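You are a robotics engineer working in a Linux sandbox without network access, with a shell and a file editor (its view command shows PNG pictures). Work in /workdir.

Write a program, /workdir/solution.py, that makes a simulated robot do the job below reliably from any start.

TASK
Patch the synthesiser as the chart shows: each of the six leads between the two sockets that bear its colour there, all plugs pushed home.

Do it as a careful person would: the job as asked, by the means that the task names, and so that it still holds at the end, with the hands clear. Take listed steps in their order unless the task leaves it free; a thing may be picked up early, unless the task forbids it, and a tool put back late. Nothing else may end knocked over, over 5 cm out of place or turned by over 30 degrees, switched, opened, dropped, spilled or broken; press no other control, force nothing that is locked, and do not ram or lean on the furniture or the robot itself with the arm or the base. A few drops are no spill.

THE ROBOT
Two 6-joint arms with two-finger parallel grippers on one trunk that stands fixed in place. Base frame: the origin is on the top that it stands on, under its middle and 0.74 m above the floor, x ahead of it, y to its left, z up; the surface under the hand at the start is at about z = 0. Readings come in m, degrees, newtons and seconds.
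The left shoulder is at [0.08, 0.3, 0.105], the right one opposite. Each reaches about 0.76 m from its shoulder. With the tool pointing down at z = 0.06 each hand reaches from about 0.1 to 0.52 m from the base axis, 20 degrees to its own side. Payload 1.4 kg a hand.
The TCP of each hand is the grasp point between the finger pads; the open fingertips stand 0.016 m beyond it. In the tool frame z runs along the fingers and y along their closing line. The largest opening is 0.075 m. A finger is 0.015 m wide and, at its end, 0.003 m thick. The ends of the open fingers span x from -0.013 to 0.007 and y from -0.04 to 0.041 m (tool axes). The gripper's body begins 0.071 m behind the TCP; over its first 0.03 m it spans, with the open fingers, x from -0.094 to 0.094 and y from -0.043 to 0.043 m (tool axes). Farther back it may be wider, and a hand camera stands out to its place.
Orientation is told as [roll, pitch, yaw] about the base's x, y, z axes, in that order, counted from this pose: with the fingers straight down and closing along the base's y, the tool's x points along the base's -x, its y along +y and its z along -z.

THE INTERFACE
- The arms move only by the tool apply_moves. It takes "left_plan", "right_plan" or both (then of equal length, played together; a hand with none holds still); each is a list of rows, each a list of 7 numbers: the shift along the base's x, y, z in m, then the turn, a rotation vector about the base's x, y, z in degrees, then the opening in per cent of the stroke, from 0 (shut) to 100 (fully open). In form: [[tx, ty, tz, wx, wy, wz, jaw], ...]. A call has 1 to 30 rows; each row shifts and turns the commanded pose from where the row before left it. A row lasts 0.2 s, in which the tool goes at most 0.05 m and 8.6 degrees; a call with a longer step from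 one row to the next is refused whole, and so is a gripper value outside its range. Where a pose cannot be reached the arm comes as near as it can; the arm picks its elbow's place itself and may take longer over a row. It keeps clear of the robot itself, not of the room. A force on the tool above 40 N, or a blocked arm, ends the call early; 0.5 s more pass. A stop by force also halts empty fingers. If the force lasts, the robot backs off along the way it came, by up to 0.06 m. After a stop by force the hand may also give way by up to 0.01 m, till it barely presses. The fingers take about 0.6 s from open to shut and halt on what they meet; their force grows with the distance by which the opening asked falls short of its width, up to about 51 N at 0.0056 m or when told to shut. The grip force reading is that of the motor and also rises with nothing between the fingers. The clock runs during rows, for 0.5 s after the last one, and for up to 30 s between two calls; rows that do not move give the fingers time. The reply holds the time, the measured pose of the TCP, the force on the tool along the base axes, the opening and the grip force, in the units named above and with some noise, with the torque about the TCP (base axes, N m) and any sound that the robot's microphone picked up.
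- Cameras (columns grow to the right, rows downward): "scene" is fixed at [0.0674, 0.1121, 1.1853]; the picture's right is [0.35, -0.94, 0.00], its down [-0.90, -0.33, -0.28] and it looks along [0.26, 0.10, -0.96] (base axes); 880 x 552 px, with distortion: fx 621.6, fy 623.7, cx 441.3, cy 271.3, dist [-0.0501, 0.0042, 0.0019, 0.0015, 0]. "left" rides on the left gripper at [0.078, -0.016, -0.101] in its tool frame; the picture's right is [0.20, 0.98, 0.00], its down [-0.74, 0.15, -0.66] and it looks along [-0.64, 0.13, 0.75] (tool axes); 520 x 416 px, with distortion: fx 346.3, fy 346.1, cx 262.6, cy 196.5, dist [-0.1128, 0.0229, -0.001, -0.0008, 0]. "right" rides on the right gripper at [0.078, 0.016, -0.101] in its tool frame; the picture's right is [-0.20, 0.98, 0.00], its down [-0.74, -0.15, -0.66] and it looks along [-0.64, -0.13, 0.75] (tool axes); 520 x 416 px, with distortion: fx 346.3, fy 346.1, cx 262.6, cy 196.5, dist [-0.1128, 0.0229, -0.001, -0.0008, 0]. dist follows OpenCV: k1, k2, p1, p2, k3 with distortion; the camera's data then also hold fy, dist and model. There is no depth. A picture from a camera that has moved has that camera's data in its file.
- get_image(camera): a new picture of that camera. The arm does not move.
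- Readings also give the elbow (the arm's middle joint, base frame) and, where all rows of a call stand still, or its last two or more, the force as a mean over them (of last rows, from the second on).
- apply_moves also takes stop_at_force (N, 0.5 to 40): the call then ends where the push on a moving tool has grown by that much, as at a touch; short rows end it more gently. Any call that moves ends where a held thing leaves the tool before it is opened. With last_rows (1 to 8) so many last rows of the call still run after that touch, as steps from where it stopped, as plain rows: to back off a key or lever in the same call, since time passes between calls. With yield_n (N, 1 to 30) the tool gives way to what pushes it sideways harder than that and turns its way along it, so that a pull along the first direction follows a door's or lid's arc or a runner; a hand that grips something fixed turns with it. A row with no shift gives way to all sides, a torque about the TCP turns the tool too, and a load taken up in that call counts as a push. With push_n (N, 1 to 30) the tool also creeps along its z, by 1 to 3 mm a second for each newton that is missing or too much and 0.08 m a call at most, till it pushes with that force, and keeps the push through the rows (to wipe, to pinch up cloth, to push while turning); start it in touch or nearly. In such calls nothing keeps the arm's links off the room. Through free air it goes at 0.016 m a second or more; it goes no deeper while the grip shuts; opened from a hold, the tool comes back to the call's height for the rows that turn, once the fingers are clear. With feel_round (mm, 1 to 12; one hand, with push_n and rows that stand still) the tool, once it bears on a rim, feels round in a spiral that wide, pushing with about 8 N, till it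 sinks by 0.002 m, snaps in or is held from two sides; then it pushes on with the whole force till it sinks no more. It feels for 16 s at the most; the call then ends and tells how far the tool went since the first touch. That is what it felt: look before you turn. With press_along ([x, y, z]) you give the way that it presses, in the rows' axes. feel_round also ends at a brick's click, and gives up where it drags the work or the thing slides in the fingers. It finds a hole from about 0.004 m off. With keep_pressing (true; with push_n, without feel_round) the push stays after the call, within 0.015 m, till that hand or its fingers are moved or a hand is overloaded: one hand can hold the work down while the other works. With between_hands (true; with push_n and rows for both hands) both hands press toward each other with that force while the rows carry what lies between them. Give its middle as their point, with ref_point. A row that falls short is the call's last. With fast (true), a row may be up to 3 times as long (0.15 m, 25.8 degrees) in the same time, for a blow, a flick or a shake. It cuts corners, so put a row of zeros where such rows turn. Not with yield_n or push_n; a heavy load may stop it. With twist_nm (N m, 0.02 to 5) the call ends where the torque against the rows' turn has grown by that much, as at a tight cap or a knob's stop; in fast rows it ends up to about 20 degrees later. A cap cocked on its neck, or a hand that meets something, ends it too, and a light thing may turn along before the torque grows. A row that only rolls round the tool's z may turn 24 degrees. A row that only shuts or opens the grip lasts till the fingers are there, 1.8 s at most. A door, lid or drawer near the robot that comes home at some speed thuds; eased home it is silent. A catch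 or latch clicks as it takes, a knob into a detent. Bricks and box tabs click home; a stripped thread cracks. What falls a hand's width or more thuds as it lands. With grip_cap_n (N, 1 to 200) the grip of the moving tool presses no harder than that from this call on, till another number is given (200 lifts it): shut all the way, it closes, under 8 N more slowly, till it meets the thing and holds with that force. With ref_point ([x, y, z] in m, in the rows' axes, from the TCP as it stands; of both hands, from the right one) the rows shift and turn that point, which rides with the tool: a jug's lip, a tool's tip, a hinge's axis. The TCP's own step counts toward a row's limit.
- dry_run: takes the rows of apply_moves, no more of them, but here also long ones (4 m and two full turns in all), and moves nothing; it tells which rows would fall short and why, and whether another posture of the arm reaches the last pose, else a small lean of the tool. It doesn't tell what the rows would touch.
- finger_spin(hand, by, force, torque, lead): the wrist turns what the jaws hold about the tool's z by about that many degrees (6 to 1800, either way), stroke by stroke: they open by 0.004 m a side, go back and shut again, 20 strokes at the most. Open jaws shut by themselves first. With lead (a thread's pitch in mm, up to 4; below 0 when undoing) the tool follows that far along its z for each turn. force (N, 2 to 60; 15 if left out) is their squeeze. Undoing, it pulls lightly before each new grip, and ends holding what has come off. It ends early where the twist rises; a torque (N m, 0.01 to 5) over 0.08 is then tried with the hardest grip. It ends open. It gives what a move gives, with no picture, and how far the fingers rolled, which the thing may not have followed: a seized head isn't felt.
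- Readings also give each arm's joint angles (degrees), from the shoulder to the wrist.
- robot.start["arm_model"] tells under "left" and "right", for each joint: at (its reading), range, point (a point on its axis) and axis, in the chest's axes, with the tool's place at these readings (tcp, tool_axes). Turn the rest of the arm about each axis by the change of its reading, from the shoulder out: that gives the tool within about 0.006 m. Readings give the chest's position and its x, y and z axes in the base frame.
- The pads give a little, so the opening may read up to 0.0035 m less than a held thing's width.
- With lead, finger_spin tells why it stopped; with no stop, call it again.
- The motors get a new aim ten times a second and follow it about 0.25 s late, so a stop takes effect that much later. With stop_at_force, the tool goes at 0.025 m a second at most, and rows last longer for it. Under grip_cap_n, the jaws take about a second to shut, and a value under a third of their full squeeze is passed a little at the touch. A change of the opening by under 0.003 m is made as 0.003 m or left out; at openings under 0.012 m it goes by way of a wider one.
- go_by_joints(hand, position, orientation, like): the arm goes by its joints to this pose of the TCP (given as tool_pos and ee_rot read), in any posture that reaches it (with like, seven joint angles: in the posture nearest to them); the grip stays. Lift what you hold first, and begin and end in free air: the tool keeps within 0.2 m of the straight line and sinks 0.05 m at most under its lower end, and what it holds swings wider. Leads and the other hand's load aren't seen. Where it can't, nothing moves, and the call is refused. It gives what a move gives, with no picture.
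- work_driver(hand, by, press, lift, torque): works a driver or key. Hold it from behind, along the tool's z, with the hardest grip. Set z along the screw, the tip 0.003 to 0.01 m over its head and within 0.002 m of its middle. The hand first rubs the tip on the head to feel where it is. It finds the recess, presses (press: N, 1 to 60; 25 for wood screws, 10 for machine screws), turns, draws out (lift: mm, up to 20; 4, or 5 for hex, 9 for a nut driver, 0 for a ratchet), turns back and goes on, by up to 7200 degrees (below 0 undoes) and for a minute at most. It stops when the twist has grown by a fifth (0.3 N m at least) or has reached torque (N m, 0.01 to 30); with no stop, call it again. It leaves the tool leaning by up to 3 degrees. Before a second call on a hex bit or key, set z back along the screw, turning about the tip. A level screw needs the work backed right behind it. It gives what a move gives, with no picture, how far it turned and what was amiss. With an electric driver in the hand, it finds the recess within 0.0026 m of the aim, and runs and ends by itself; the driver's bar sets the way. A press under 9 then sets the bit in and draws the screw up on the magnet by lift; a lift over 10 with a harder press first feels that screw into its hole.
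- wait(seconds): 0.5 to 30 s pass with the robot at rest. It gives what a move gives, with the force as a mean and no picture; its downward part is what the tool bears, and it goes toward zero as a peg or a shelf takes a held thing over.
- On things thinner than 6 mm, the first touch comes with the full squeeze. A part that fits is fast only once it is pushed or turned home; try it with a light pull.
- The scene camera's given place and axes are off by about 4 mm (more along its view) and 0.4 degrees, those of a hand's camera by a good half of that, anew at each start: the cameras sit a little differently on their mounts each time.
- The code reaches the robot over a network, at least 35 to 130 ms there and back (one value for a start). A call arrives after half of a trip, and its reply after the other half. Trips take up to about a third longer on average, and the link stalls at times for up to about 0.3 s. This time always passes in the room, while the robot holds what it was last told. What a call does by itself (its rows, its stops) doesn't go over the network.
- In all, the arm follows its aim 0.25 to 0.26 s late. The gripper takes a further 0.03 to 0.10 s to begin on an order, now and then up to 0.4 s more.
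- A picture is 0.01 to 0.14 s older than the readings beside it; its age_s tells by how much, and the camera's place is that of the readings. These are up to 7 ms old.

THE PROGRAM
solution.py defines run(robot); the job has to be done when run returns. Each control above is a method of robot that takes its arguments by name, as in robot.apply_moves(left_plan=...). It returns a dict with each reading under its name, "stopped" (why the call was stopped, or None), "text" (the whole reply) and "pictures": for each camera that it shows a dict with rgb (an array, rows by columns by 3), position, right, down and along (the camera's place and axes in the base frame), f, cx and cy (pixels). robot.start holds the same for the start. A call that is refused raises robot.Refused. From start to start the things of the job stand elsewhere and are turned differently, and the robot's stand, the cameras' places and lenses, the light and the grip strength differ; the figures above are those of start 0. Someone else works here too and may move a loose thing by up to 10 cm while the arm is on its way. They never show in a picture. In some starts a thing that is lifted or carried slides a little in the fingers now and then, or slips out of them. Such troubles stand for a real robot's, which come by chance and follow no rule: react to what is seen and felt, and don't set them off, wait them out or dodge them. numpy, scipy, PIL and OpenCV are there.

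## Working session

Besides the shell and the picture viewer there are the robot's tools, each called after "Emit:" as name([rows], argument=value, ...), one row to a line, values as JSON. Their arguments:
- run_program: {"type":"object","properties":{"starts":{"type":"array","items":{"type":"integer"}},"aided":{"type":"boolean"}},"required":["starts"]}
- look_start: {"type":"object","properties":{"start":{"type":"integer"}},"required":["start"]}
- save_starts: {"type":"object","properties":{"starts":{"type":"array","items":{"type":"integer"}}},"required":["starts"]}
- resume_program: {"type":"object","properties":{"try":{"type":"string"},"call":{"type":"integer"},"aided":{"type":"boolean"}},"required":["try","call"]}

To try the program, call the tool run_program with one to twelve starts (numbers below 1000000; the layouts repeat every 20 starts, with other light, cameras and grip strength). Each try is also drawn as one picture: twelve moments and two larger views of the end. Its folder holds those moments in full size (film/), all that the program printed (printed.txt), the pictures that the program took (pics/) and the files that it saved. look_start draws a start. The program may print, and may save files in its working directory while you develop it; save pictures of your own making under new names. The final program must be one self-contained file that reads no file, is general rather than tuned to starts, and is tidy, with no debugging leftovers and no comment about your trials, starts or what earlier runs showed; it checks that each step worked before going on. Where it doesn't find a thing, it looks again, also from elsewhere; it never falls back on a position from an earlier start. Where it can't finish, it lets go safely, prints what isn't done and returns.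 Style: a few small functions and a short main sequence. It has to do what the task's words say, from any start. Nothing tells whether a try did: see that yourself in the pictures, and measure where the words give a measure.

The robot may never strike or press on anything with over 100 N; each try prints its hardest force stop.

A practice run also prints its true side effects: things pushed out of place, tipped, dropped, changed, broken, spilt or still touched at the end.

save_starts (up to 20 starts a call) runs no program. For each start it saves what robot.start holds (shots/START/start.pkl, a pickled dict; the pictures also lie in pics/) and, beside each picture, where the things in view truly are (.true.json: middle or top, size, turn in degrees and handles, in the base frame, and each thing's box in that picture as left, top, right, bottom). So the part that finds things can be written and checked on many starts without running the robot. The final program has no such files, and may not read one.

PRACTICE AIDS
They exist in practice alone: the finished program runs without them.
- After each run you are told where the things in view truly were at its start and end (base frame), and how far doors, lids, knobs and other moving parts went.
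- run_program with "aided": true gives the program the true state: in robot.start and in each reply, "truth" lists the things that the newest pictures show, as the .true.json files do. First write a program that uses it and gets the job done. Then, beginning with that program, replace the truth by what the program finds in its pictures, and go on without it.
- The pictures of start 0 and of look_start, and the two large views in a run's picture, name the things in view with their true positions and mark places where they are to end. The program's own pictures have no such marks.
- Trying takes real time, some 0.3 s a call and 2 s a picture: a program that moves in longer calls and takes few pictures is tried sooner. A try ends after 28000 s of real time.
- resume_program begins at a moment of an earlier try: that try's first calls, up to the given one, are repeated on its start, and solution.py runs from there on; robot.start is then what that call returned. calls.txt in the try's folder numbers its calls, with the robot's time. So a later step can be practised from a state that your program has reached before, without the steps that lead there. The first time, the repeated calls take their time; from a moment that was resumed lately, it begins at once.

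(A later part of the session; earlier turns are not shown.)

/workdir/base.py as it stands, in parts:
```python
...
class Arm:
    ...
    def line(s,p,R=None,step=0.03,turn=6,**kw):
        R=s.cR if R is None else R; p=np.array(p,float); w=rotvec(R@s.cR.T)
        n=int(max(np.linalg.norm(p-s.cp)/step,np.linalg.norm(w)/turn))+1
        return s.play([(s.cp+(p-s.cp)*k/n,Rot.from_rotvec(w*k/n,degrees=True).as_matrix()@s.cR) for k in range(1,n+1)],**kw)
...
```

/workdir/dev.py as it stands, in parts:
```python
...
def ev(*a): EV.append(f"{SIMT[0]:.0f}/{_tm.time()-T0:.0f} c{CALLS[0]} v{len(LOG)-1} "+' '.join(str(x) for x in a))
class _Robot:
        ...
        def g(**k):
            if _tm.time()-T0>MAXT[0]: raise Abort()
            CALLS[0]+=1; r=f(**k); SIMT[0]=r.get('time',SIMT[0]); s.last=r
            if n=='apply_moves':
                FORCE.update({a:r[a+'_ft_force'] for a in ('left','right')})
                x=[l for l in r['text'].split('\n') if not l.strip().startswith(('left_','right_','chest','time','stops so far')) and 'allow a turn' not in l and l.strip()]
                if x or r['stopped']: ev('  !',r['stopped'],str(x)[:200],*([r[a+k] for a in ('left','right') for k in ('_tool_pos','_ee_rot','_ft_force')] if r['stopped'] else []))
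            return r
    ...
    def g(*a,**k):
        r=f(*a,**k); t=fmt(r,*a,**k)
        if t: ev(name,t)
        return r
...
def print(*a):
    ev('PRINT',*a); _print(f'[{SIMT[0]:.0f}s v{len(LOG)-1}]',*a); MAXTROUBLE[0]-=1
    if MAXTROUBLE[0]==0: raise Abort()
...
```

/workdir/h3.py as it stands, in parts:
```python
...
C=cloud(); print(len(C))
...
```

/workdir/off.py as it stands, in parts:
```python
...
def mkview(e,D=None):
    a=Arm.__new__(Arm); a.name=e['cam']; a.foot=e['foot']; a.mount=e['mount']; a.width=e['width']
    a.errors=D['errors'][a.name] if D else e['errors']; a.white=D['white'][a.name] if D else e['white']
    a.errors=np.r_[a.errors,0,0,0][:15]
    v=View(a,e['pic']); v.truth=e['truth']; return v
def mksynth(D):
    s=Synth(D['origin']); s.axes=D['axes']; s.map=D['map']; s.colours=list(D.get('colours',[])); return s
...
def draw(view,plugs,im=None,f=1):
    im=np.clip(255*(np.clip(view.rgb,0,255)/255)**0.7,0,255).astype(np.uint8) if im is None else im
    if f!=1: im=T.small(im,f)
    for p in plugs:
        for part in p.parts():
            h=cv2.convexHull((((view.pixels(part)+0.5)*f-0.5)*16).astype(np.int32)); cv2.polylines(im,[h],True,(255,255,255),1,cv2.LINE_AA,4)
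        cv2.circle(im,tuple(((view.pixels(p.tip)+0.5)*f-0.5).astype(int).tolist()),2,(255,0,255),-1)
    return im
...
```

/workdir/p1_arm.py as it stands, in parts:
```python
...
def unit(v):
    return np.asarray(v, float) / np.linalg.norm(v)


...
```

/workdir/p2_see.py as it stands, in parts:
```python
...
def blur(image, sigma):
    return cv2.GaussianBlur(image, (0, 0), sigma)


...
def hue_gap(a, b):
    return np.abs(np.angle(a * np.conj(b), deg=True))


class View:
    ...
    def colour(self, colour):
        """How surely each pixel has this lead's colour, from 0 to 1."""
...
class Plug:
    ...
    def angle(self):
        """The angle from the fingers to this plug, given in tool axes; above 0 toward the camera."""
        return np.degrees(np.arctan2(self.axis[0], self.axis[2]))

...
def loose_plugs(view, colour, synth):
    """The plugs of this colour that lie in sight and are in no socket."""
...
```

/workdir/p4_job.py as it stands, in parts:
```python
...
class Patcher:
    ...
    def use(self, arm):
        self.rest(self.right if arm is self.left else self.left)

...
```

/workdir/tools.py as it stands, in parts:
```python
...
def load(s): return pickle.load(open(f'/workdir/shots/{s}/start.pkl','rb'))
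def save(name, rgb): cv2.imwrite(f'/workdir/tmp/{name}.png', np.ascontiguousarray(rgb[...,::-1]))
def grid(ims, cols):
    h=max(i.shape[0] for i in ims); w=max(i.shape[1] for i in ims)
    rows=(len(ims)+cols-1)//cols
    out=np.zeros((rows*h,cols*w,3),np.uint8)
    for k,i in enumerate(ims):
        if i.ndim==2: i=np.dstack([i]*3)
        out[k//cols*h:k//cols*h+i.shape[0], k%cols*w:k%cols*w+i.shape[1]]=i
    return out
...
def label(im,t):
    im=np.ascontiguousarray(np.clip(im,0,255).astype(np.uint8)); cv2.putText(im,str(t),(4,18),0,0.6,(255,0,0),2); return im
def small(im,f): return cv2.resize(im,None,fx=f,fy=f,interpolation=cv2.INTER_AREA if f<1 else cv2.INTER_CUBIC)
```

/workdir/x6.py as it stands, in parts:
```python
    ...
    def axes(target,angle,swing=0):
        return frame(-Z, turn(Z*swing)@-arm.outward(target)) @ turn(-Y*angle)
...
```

View /workdir/tmp/s.png

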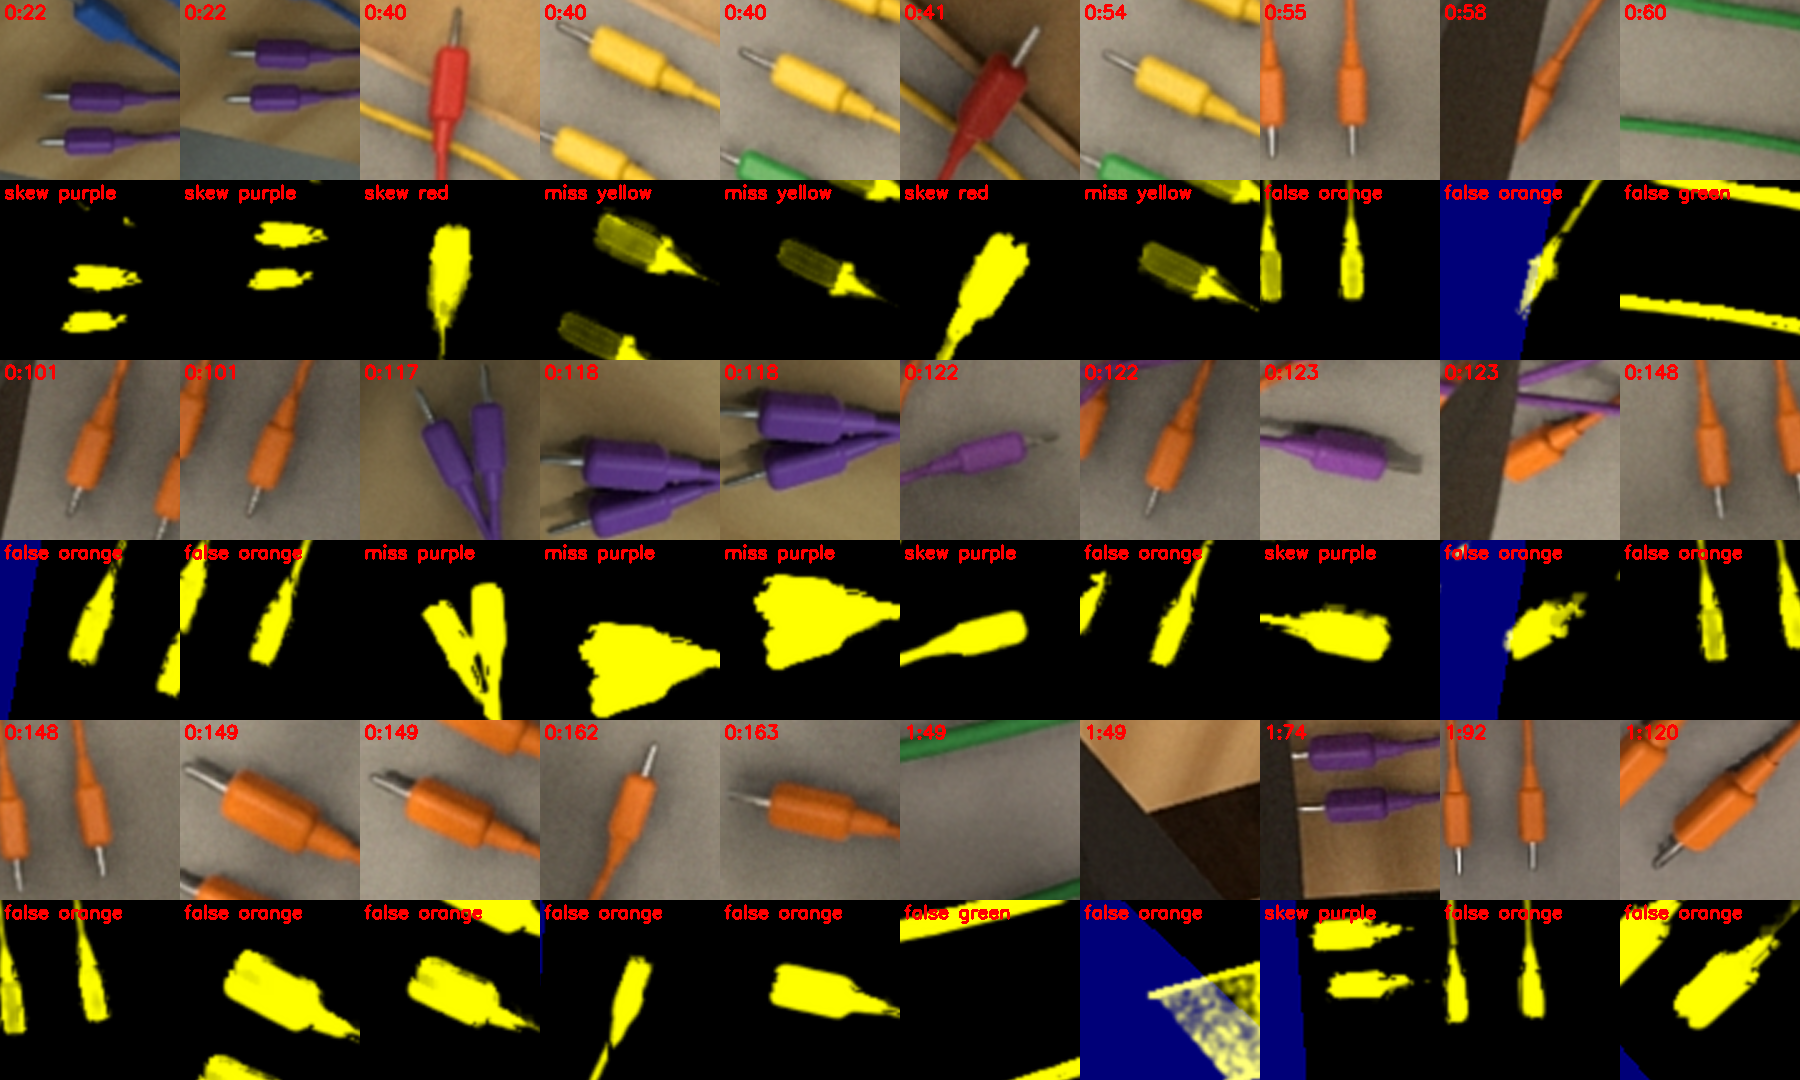

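```bash
cd /workdir && cat > e34.py <<'EOF'
import sys,glob,pickle
from off import *
import matplotlib; matplotlib.use('Agg')
EOF
python3 e34.py 2>&1 | tail -1
cat > e34.py <<'EOF'
import sys,glob,pickle
from off import *
def cname(c):
    h=np.angle(c,deg=True)%360
    return min({'red':28,'orange':54,'yellow':79,'green':170,'blue':245,'purple':305}.items(),key=lambda kv:abs(kv[1]-h))[0]
out=[]
for d in sorted(glob.glob('runs/044*')):
    D=pickle.load(open(d+'/log.pkl','rb')); s=mksynth(D); row=[]
    Hs=[np.zeros((128,120)) for _ in range(2)]
    for i,e in enumerate(D['log']):
        if e['tag'] not in('look_at<find','look_at<measure'): continue
        e['pic']['rgb']=cv2.imdecode(e['pic']['rgb'],1); v=mkview(e); v.colour(s.colours[0])
        for k,n in enumerate(('orange','yellow')):
            c=[c for c in s.colours if cname(c)==n][0]
            m=(hue_gap(v.tints,c)<12)&(cv2.erode(v.open,np.ones((5,5)))>0)
            Hs[k]+=np.histogram2d(blur(v.rgb,0.8).max(2)[m],abs(v.tints[m])/abs(c),(128,120),((0,256),(0.2,1.7)))[0]
    for H in Hs:
        im=cv2.applyColorMap(np.clip(np.log10(H+1)*60,0,255).astype(np.uint8)[::-1],cv2.COLORMAP_INFERNO)[...,::-1]
        im=cv2.resize(im,(300,384),interpolation=cv2.INTER_NEAREST)
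        for x in (0.5,0.7,1.0): cv2.line(im,(int((x-0.2)*200),0),(int((x-0.2)*200),384),(0,255,0),1)
        row.append(T.label(im,d[9:]))
    out.append(np.vstack(row))
T.save('a',T.grid(out,6))
EOF
python3 e34.py; cat > v4.py <<'EOF'
import sys,pickle
from off import *
def cname(c):
    h=np.angle(c,deg=True)%360
    return min({'red':28,'orange':54,'yellow':79,'green':170,'blue':245,'purple':305}.items(),key=lambda kv:abs(kv[1]-h))[0]
# v4.py run start:idx:colour ... : whole view with loose plugs + mask
ims=[];C={}
for w in sys.argv[2:]:
    st,i,cn=w.split(':'); D=C[st]=C.get(st) or pickle.load(open(f'runs/{sys.argv[1]}_start{st}/log.pkl','rb')); s=mksynth(D); e=dict(D['log'][int(i)]); e['pic']={**e['pic'],'rgb':cv2.imdecode(e['pic']['rgb'],1)}
    v=mkview(e); s.plugged=e['plugged']; c=[c for c in s.colours if cname(c)==cn][0]; ps=loose_plugs(v,c,s)
    im=draw(v,[]); m=v.colour(c)[...,None]; im=(im*(1-m)*0.8+m*np.array([0,255,255])).astype(np.uint8)
    ims.append(T.label(T.small(draw(v,ps,im),0.85),w))
T.save('s',T.grid(ims,4))
EOF
python3 v4.py 044 5:195:orange 5:196:orange 14:62:yellow 14:157:orange 14:33:orange 5:182:orange 5:28:purple 3:216:green 3:194:green 0:60:green 1:161:orange 3:122:purple
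```

```text
ModuleNotFoundError: No module named 'matplotlib'
```

View /workdir/tmp/a.png

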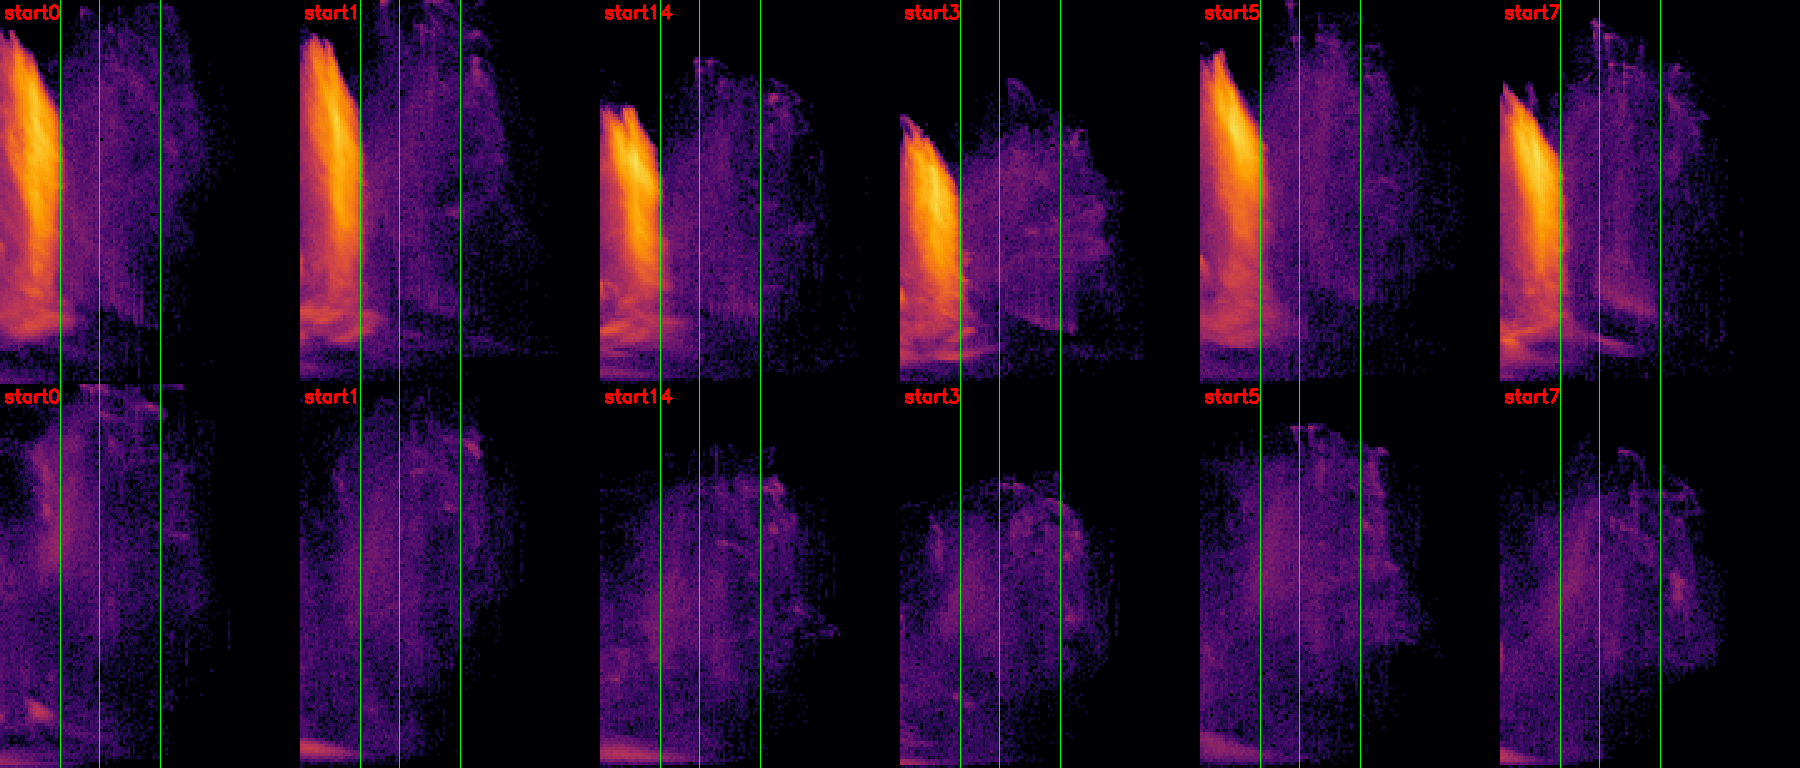

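View /workdir/tmp/s.png

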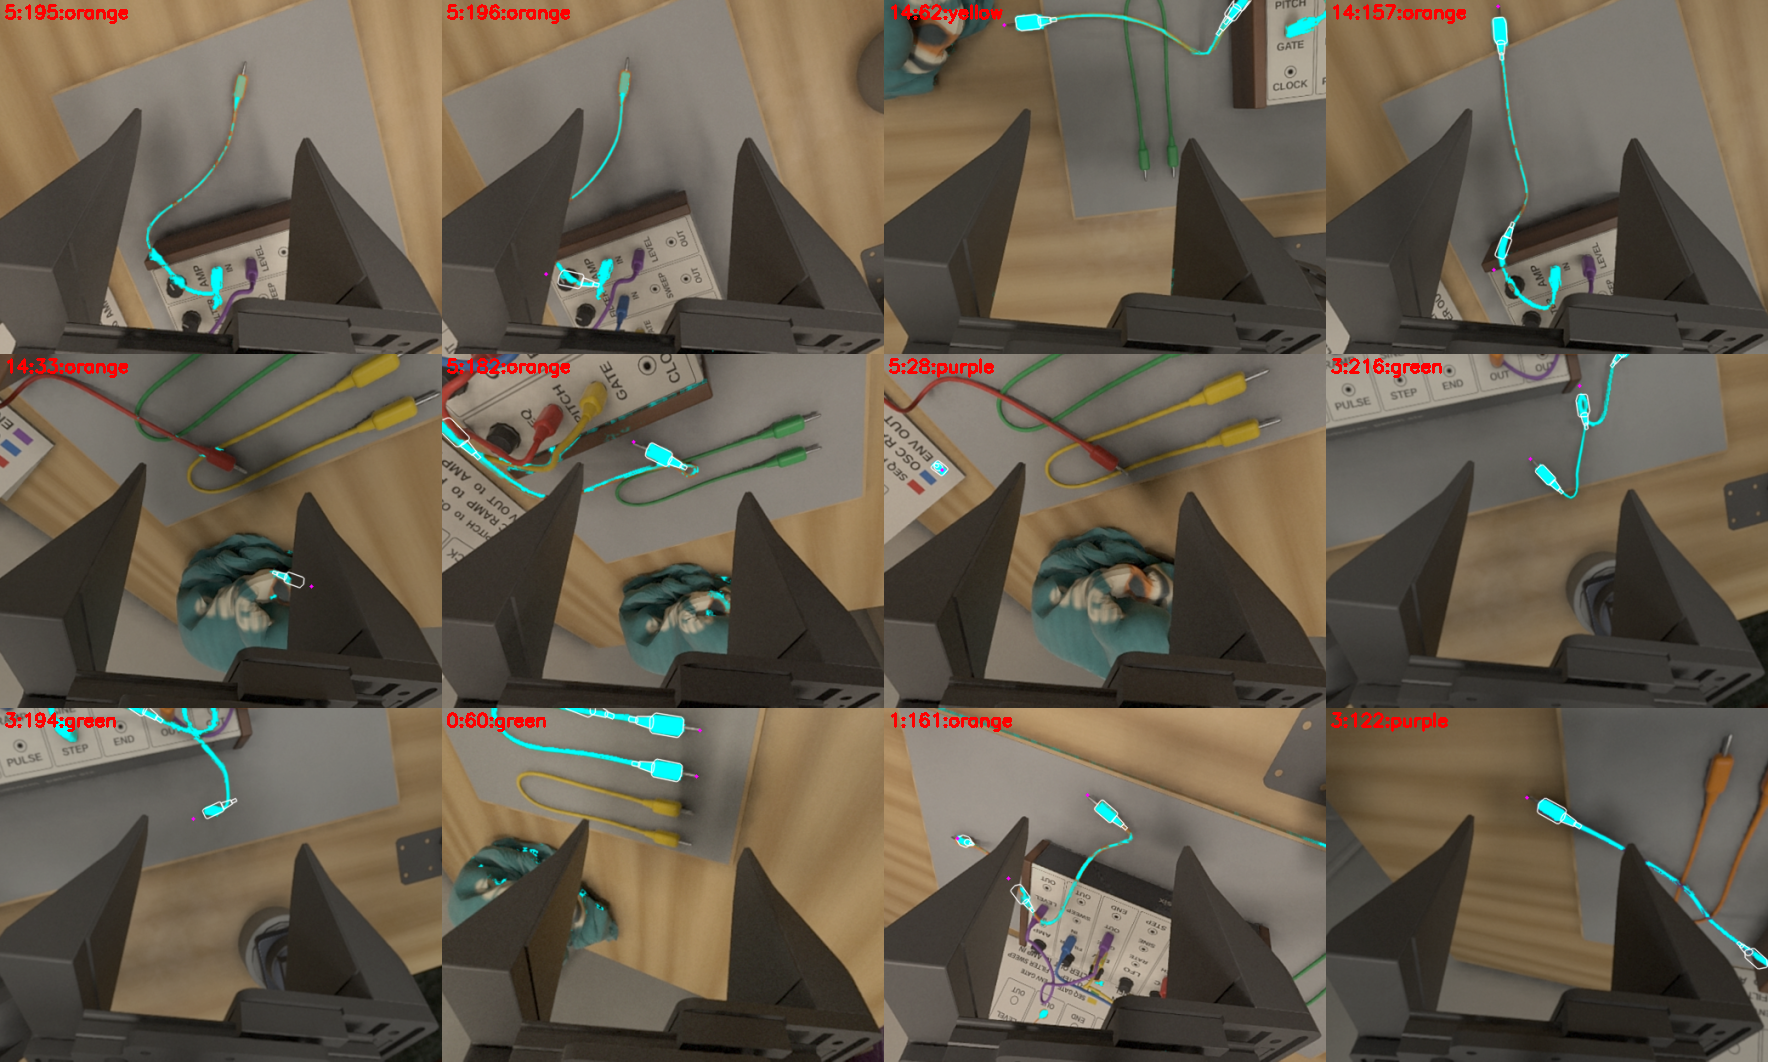

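```bash
cd /workdir && cat > e35.py <<'EOF'
import sys,glob,re,pickle
from off import *
A=[]
for d in sorted(glob.glob(f'runs/{sys.argv[1]}*')):
    D=pickle.load(open(d+'/log.pkl','rb')); s=mksynth(D); n=0; pre=None
    for l in open(d+'/ev.txt'):
        w=l.split()
        if len(w)<4: continue
        if w[3]=='-----' or w[3]=='plug_in': n=0
        if w[3]=='held_plug' and 'tip(' in l:
            m=[np.array(g.split(),float) for g in re.findall(r'\[([^\]]*)\]',l)]
            ax=D['log'][int(w[2][1:])]['pose'][1]; R=ax@D['log'][int(w[2][1:])]['mount'][1].T
            u=unit(-R[:,0]*[1,1,0]); v=np.cross(Z,u); t=s.axes@m[1]; t=np.array([t@u,t@v,t[2]])
            if 'PANEL' in l: A[-1].update(post=t,held2=m[0])
            else: pre=t; held=m[0]
        if w[3]=='rock' and w[4]=='14' and len(w)>7:
            A.append(dict(run=d[9:],n=n,pre=pre,held=held,z=float(w[6].split('/')[0]),v=w[2])); n+=1
for first in (1,0):
    B=[a for a in A if (a['n']==0)==first]; print('first' if first else 'later',len(B),'missed',sum('post' in a for a in B))
    hit=np.array([a['pre'][:2] for a in B if 'post' not in a]); print(' hit pre',hit.mean(0),hit.std(0))
    for a in B:
        if 'post' in a and not first: print('  ',a['run'],a['v'],a['pre'][:2].round(1),'->',a['post'][:2].round(1),'dheld',(a['held2']-a['held']).round(1),a['z'])
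    M=[a for a in B if 'post' in a]; P=np.array([a['post'][:2]-a['pre'][:2] for a in M]); print(' drift',np.median(P,0),P.std(0),'dheld',np.median([a['held2']-a['held'] for a in M],0),'held',np.median([a['held'] for a in M],0),'hit held',np.median([a['held'] for a in B if 'post' not in a],0))
    if first: print(np.sort([a['post'][0] for a in M]).round(1), np.sort([a['post'][1] for a in M]).round(1))
EOF
python3 e35.py 044
```

```text
first 68 missed 35
 hit pre [1.0861 0.0749] [0.7085 0.4669]
 drift [3.0815 0.4429] [3.9069 1.6422] dheld [-1.7  0.4  3. ] held [-0.4  0.2 -1.1] hit held [ 0.   0.5 -0.9]
[-14.3  -2.6  -0.2   0.5   1.2   2.6   2.7   2.7   2.8   2.8   2.9   3.    3.1   3.5   3.5   3.6   3.8   3.8   3.8   4.1   4.2   4.6   5.    5.1   5.2   5.2   5.2   5.3   6.2   6.4   6.5   6.6   6.9
   7.1  19.8] [-9.9 -1.2 -0.9 -0.8 -0.5 -0.5 -0.5 -0.4 -0.2 -0.1 -0.1 -0.   0.1  0.1  0.2  0.2  0.3  0.3  0.3  0.5  0.6  0.6  0.7  0.7  0.7  0.8  0.8  0.9  1.   1.   1.1  1.1  1.2  1.3  1.5]
later 50 missed 15
 hit pre [ 0.9453 -0.0588] [0.7544 0.6759]
   start0 v178 [ 0.1 -0.4] -> [ 2.9 -0.5] dheld [-0.1  0.   0.1] -0.4
   start0 v182 [2.3 0.3] -> [3.1 0.1] dheld [ 0.1 -0.1  0. ] -0.6
   start0 v220 [ 0.3 -0.3] -> [-2.9  1. ] dheld [ 1.9 -0.1 -3.1] -2.9
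   start0 v225 [-0.6  0.2] -> [3.4 0.5] dheld [-2.8  0.4  4.5] 2.5
   start1 v190 [0.  0.6] -> [ 3.6 -0.5] dheld [0.2 0.1 1.5] 1.9
   start1 v195 [ 1.3 -0.2] -> [5.  1.9] dheld [0.  0.1 1.2] 1.6
   start1 v237 [0.5 0.3] -> [ 5.5 -0.8] dheld [-2.1  0.9 -0.5] -1.3
   start14 v142 [1.1 0.2] -> [ 2.7 -0.4] dheld [-0.3  0.   0.3] -0.2
   start14 v147 [1.8 0.3] -> [ 2.7 -0.1] dheld [ 0.3  0.  -0.6] -0.6
   start14 v151 [-0.5 -0.5] -> [ 0.3 -0.8] dheld [-0.1  0.   0. ] 0.1
   start5 v90 [ 2.2 -1.2] -> [ 2.  -1.2] dheld [0. 0. 0.] -0.8
   start5 v95 [2.4 0.8] -> [3.5 0.8] dheld [-0.1  0.   0.1] -0.8
   start7 v84 [0.9 0.4] -> [4.5 1. ] dheld [-2.5  0.9  4.5] 2.8
   start7 v88 [ 3.1 -0.1] -> [4.1 0.3] dheld [0.  0.1 0. ] -0.8
   start7 v154 [ 0.7 -0. ] -> [4.1 0.3] dheld [-2.3  0.4  4.4] 3.0
 drift [1.5441 0.0371] [2.0295 0.7984] dheld [-0.1  0.   0.1] held [0.2 0.6 0.5] hit held [-1.4  0.6  1.5]
```

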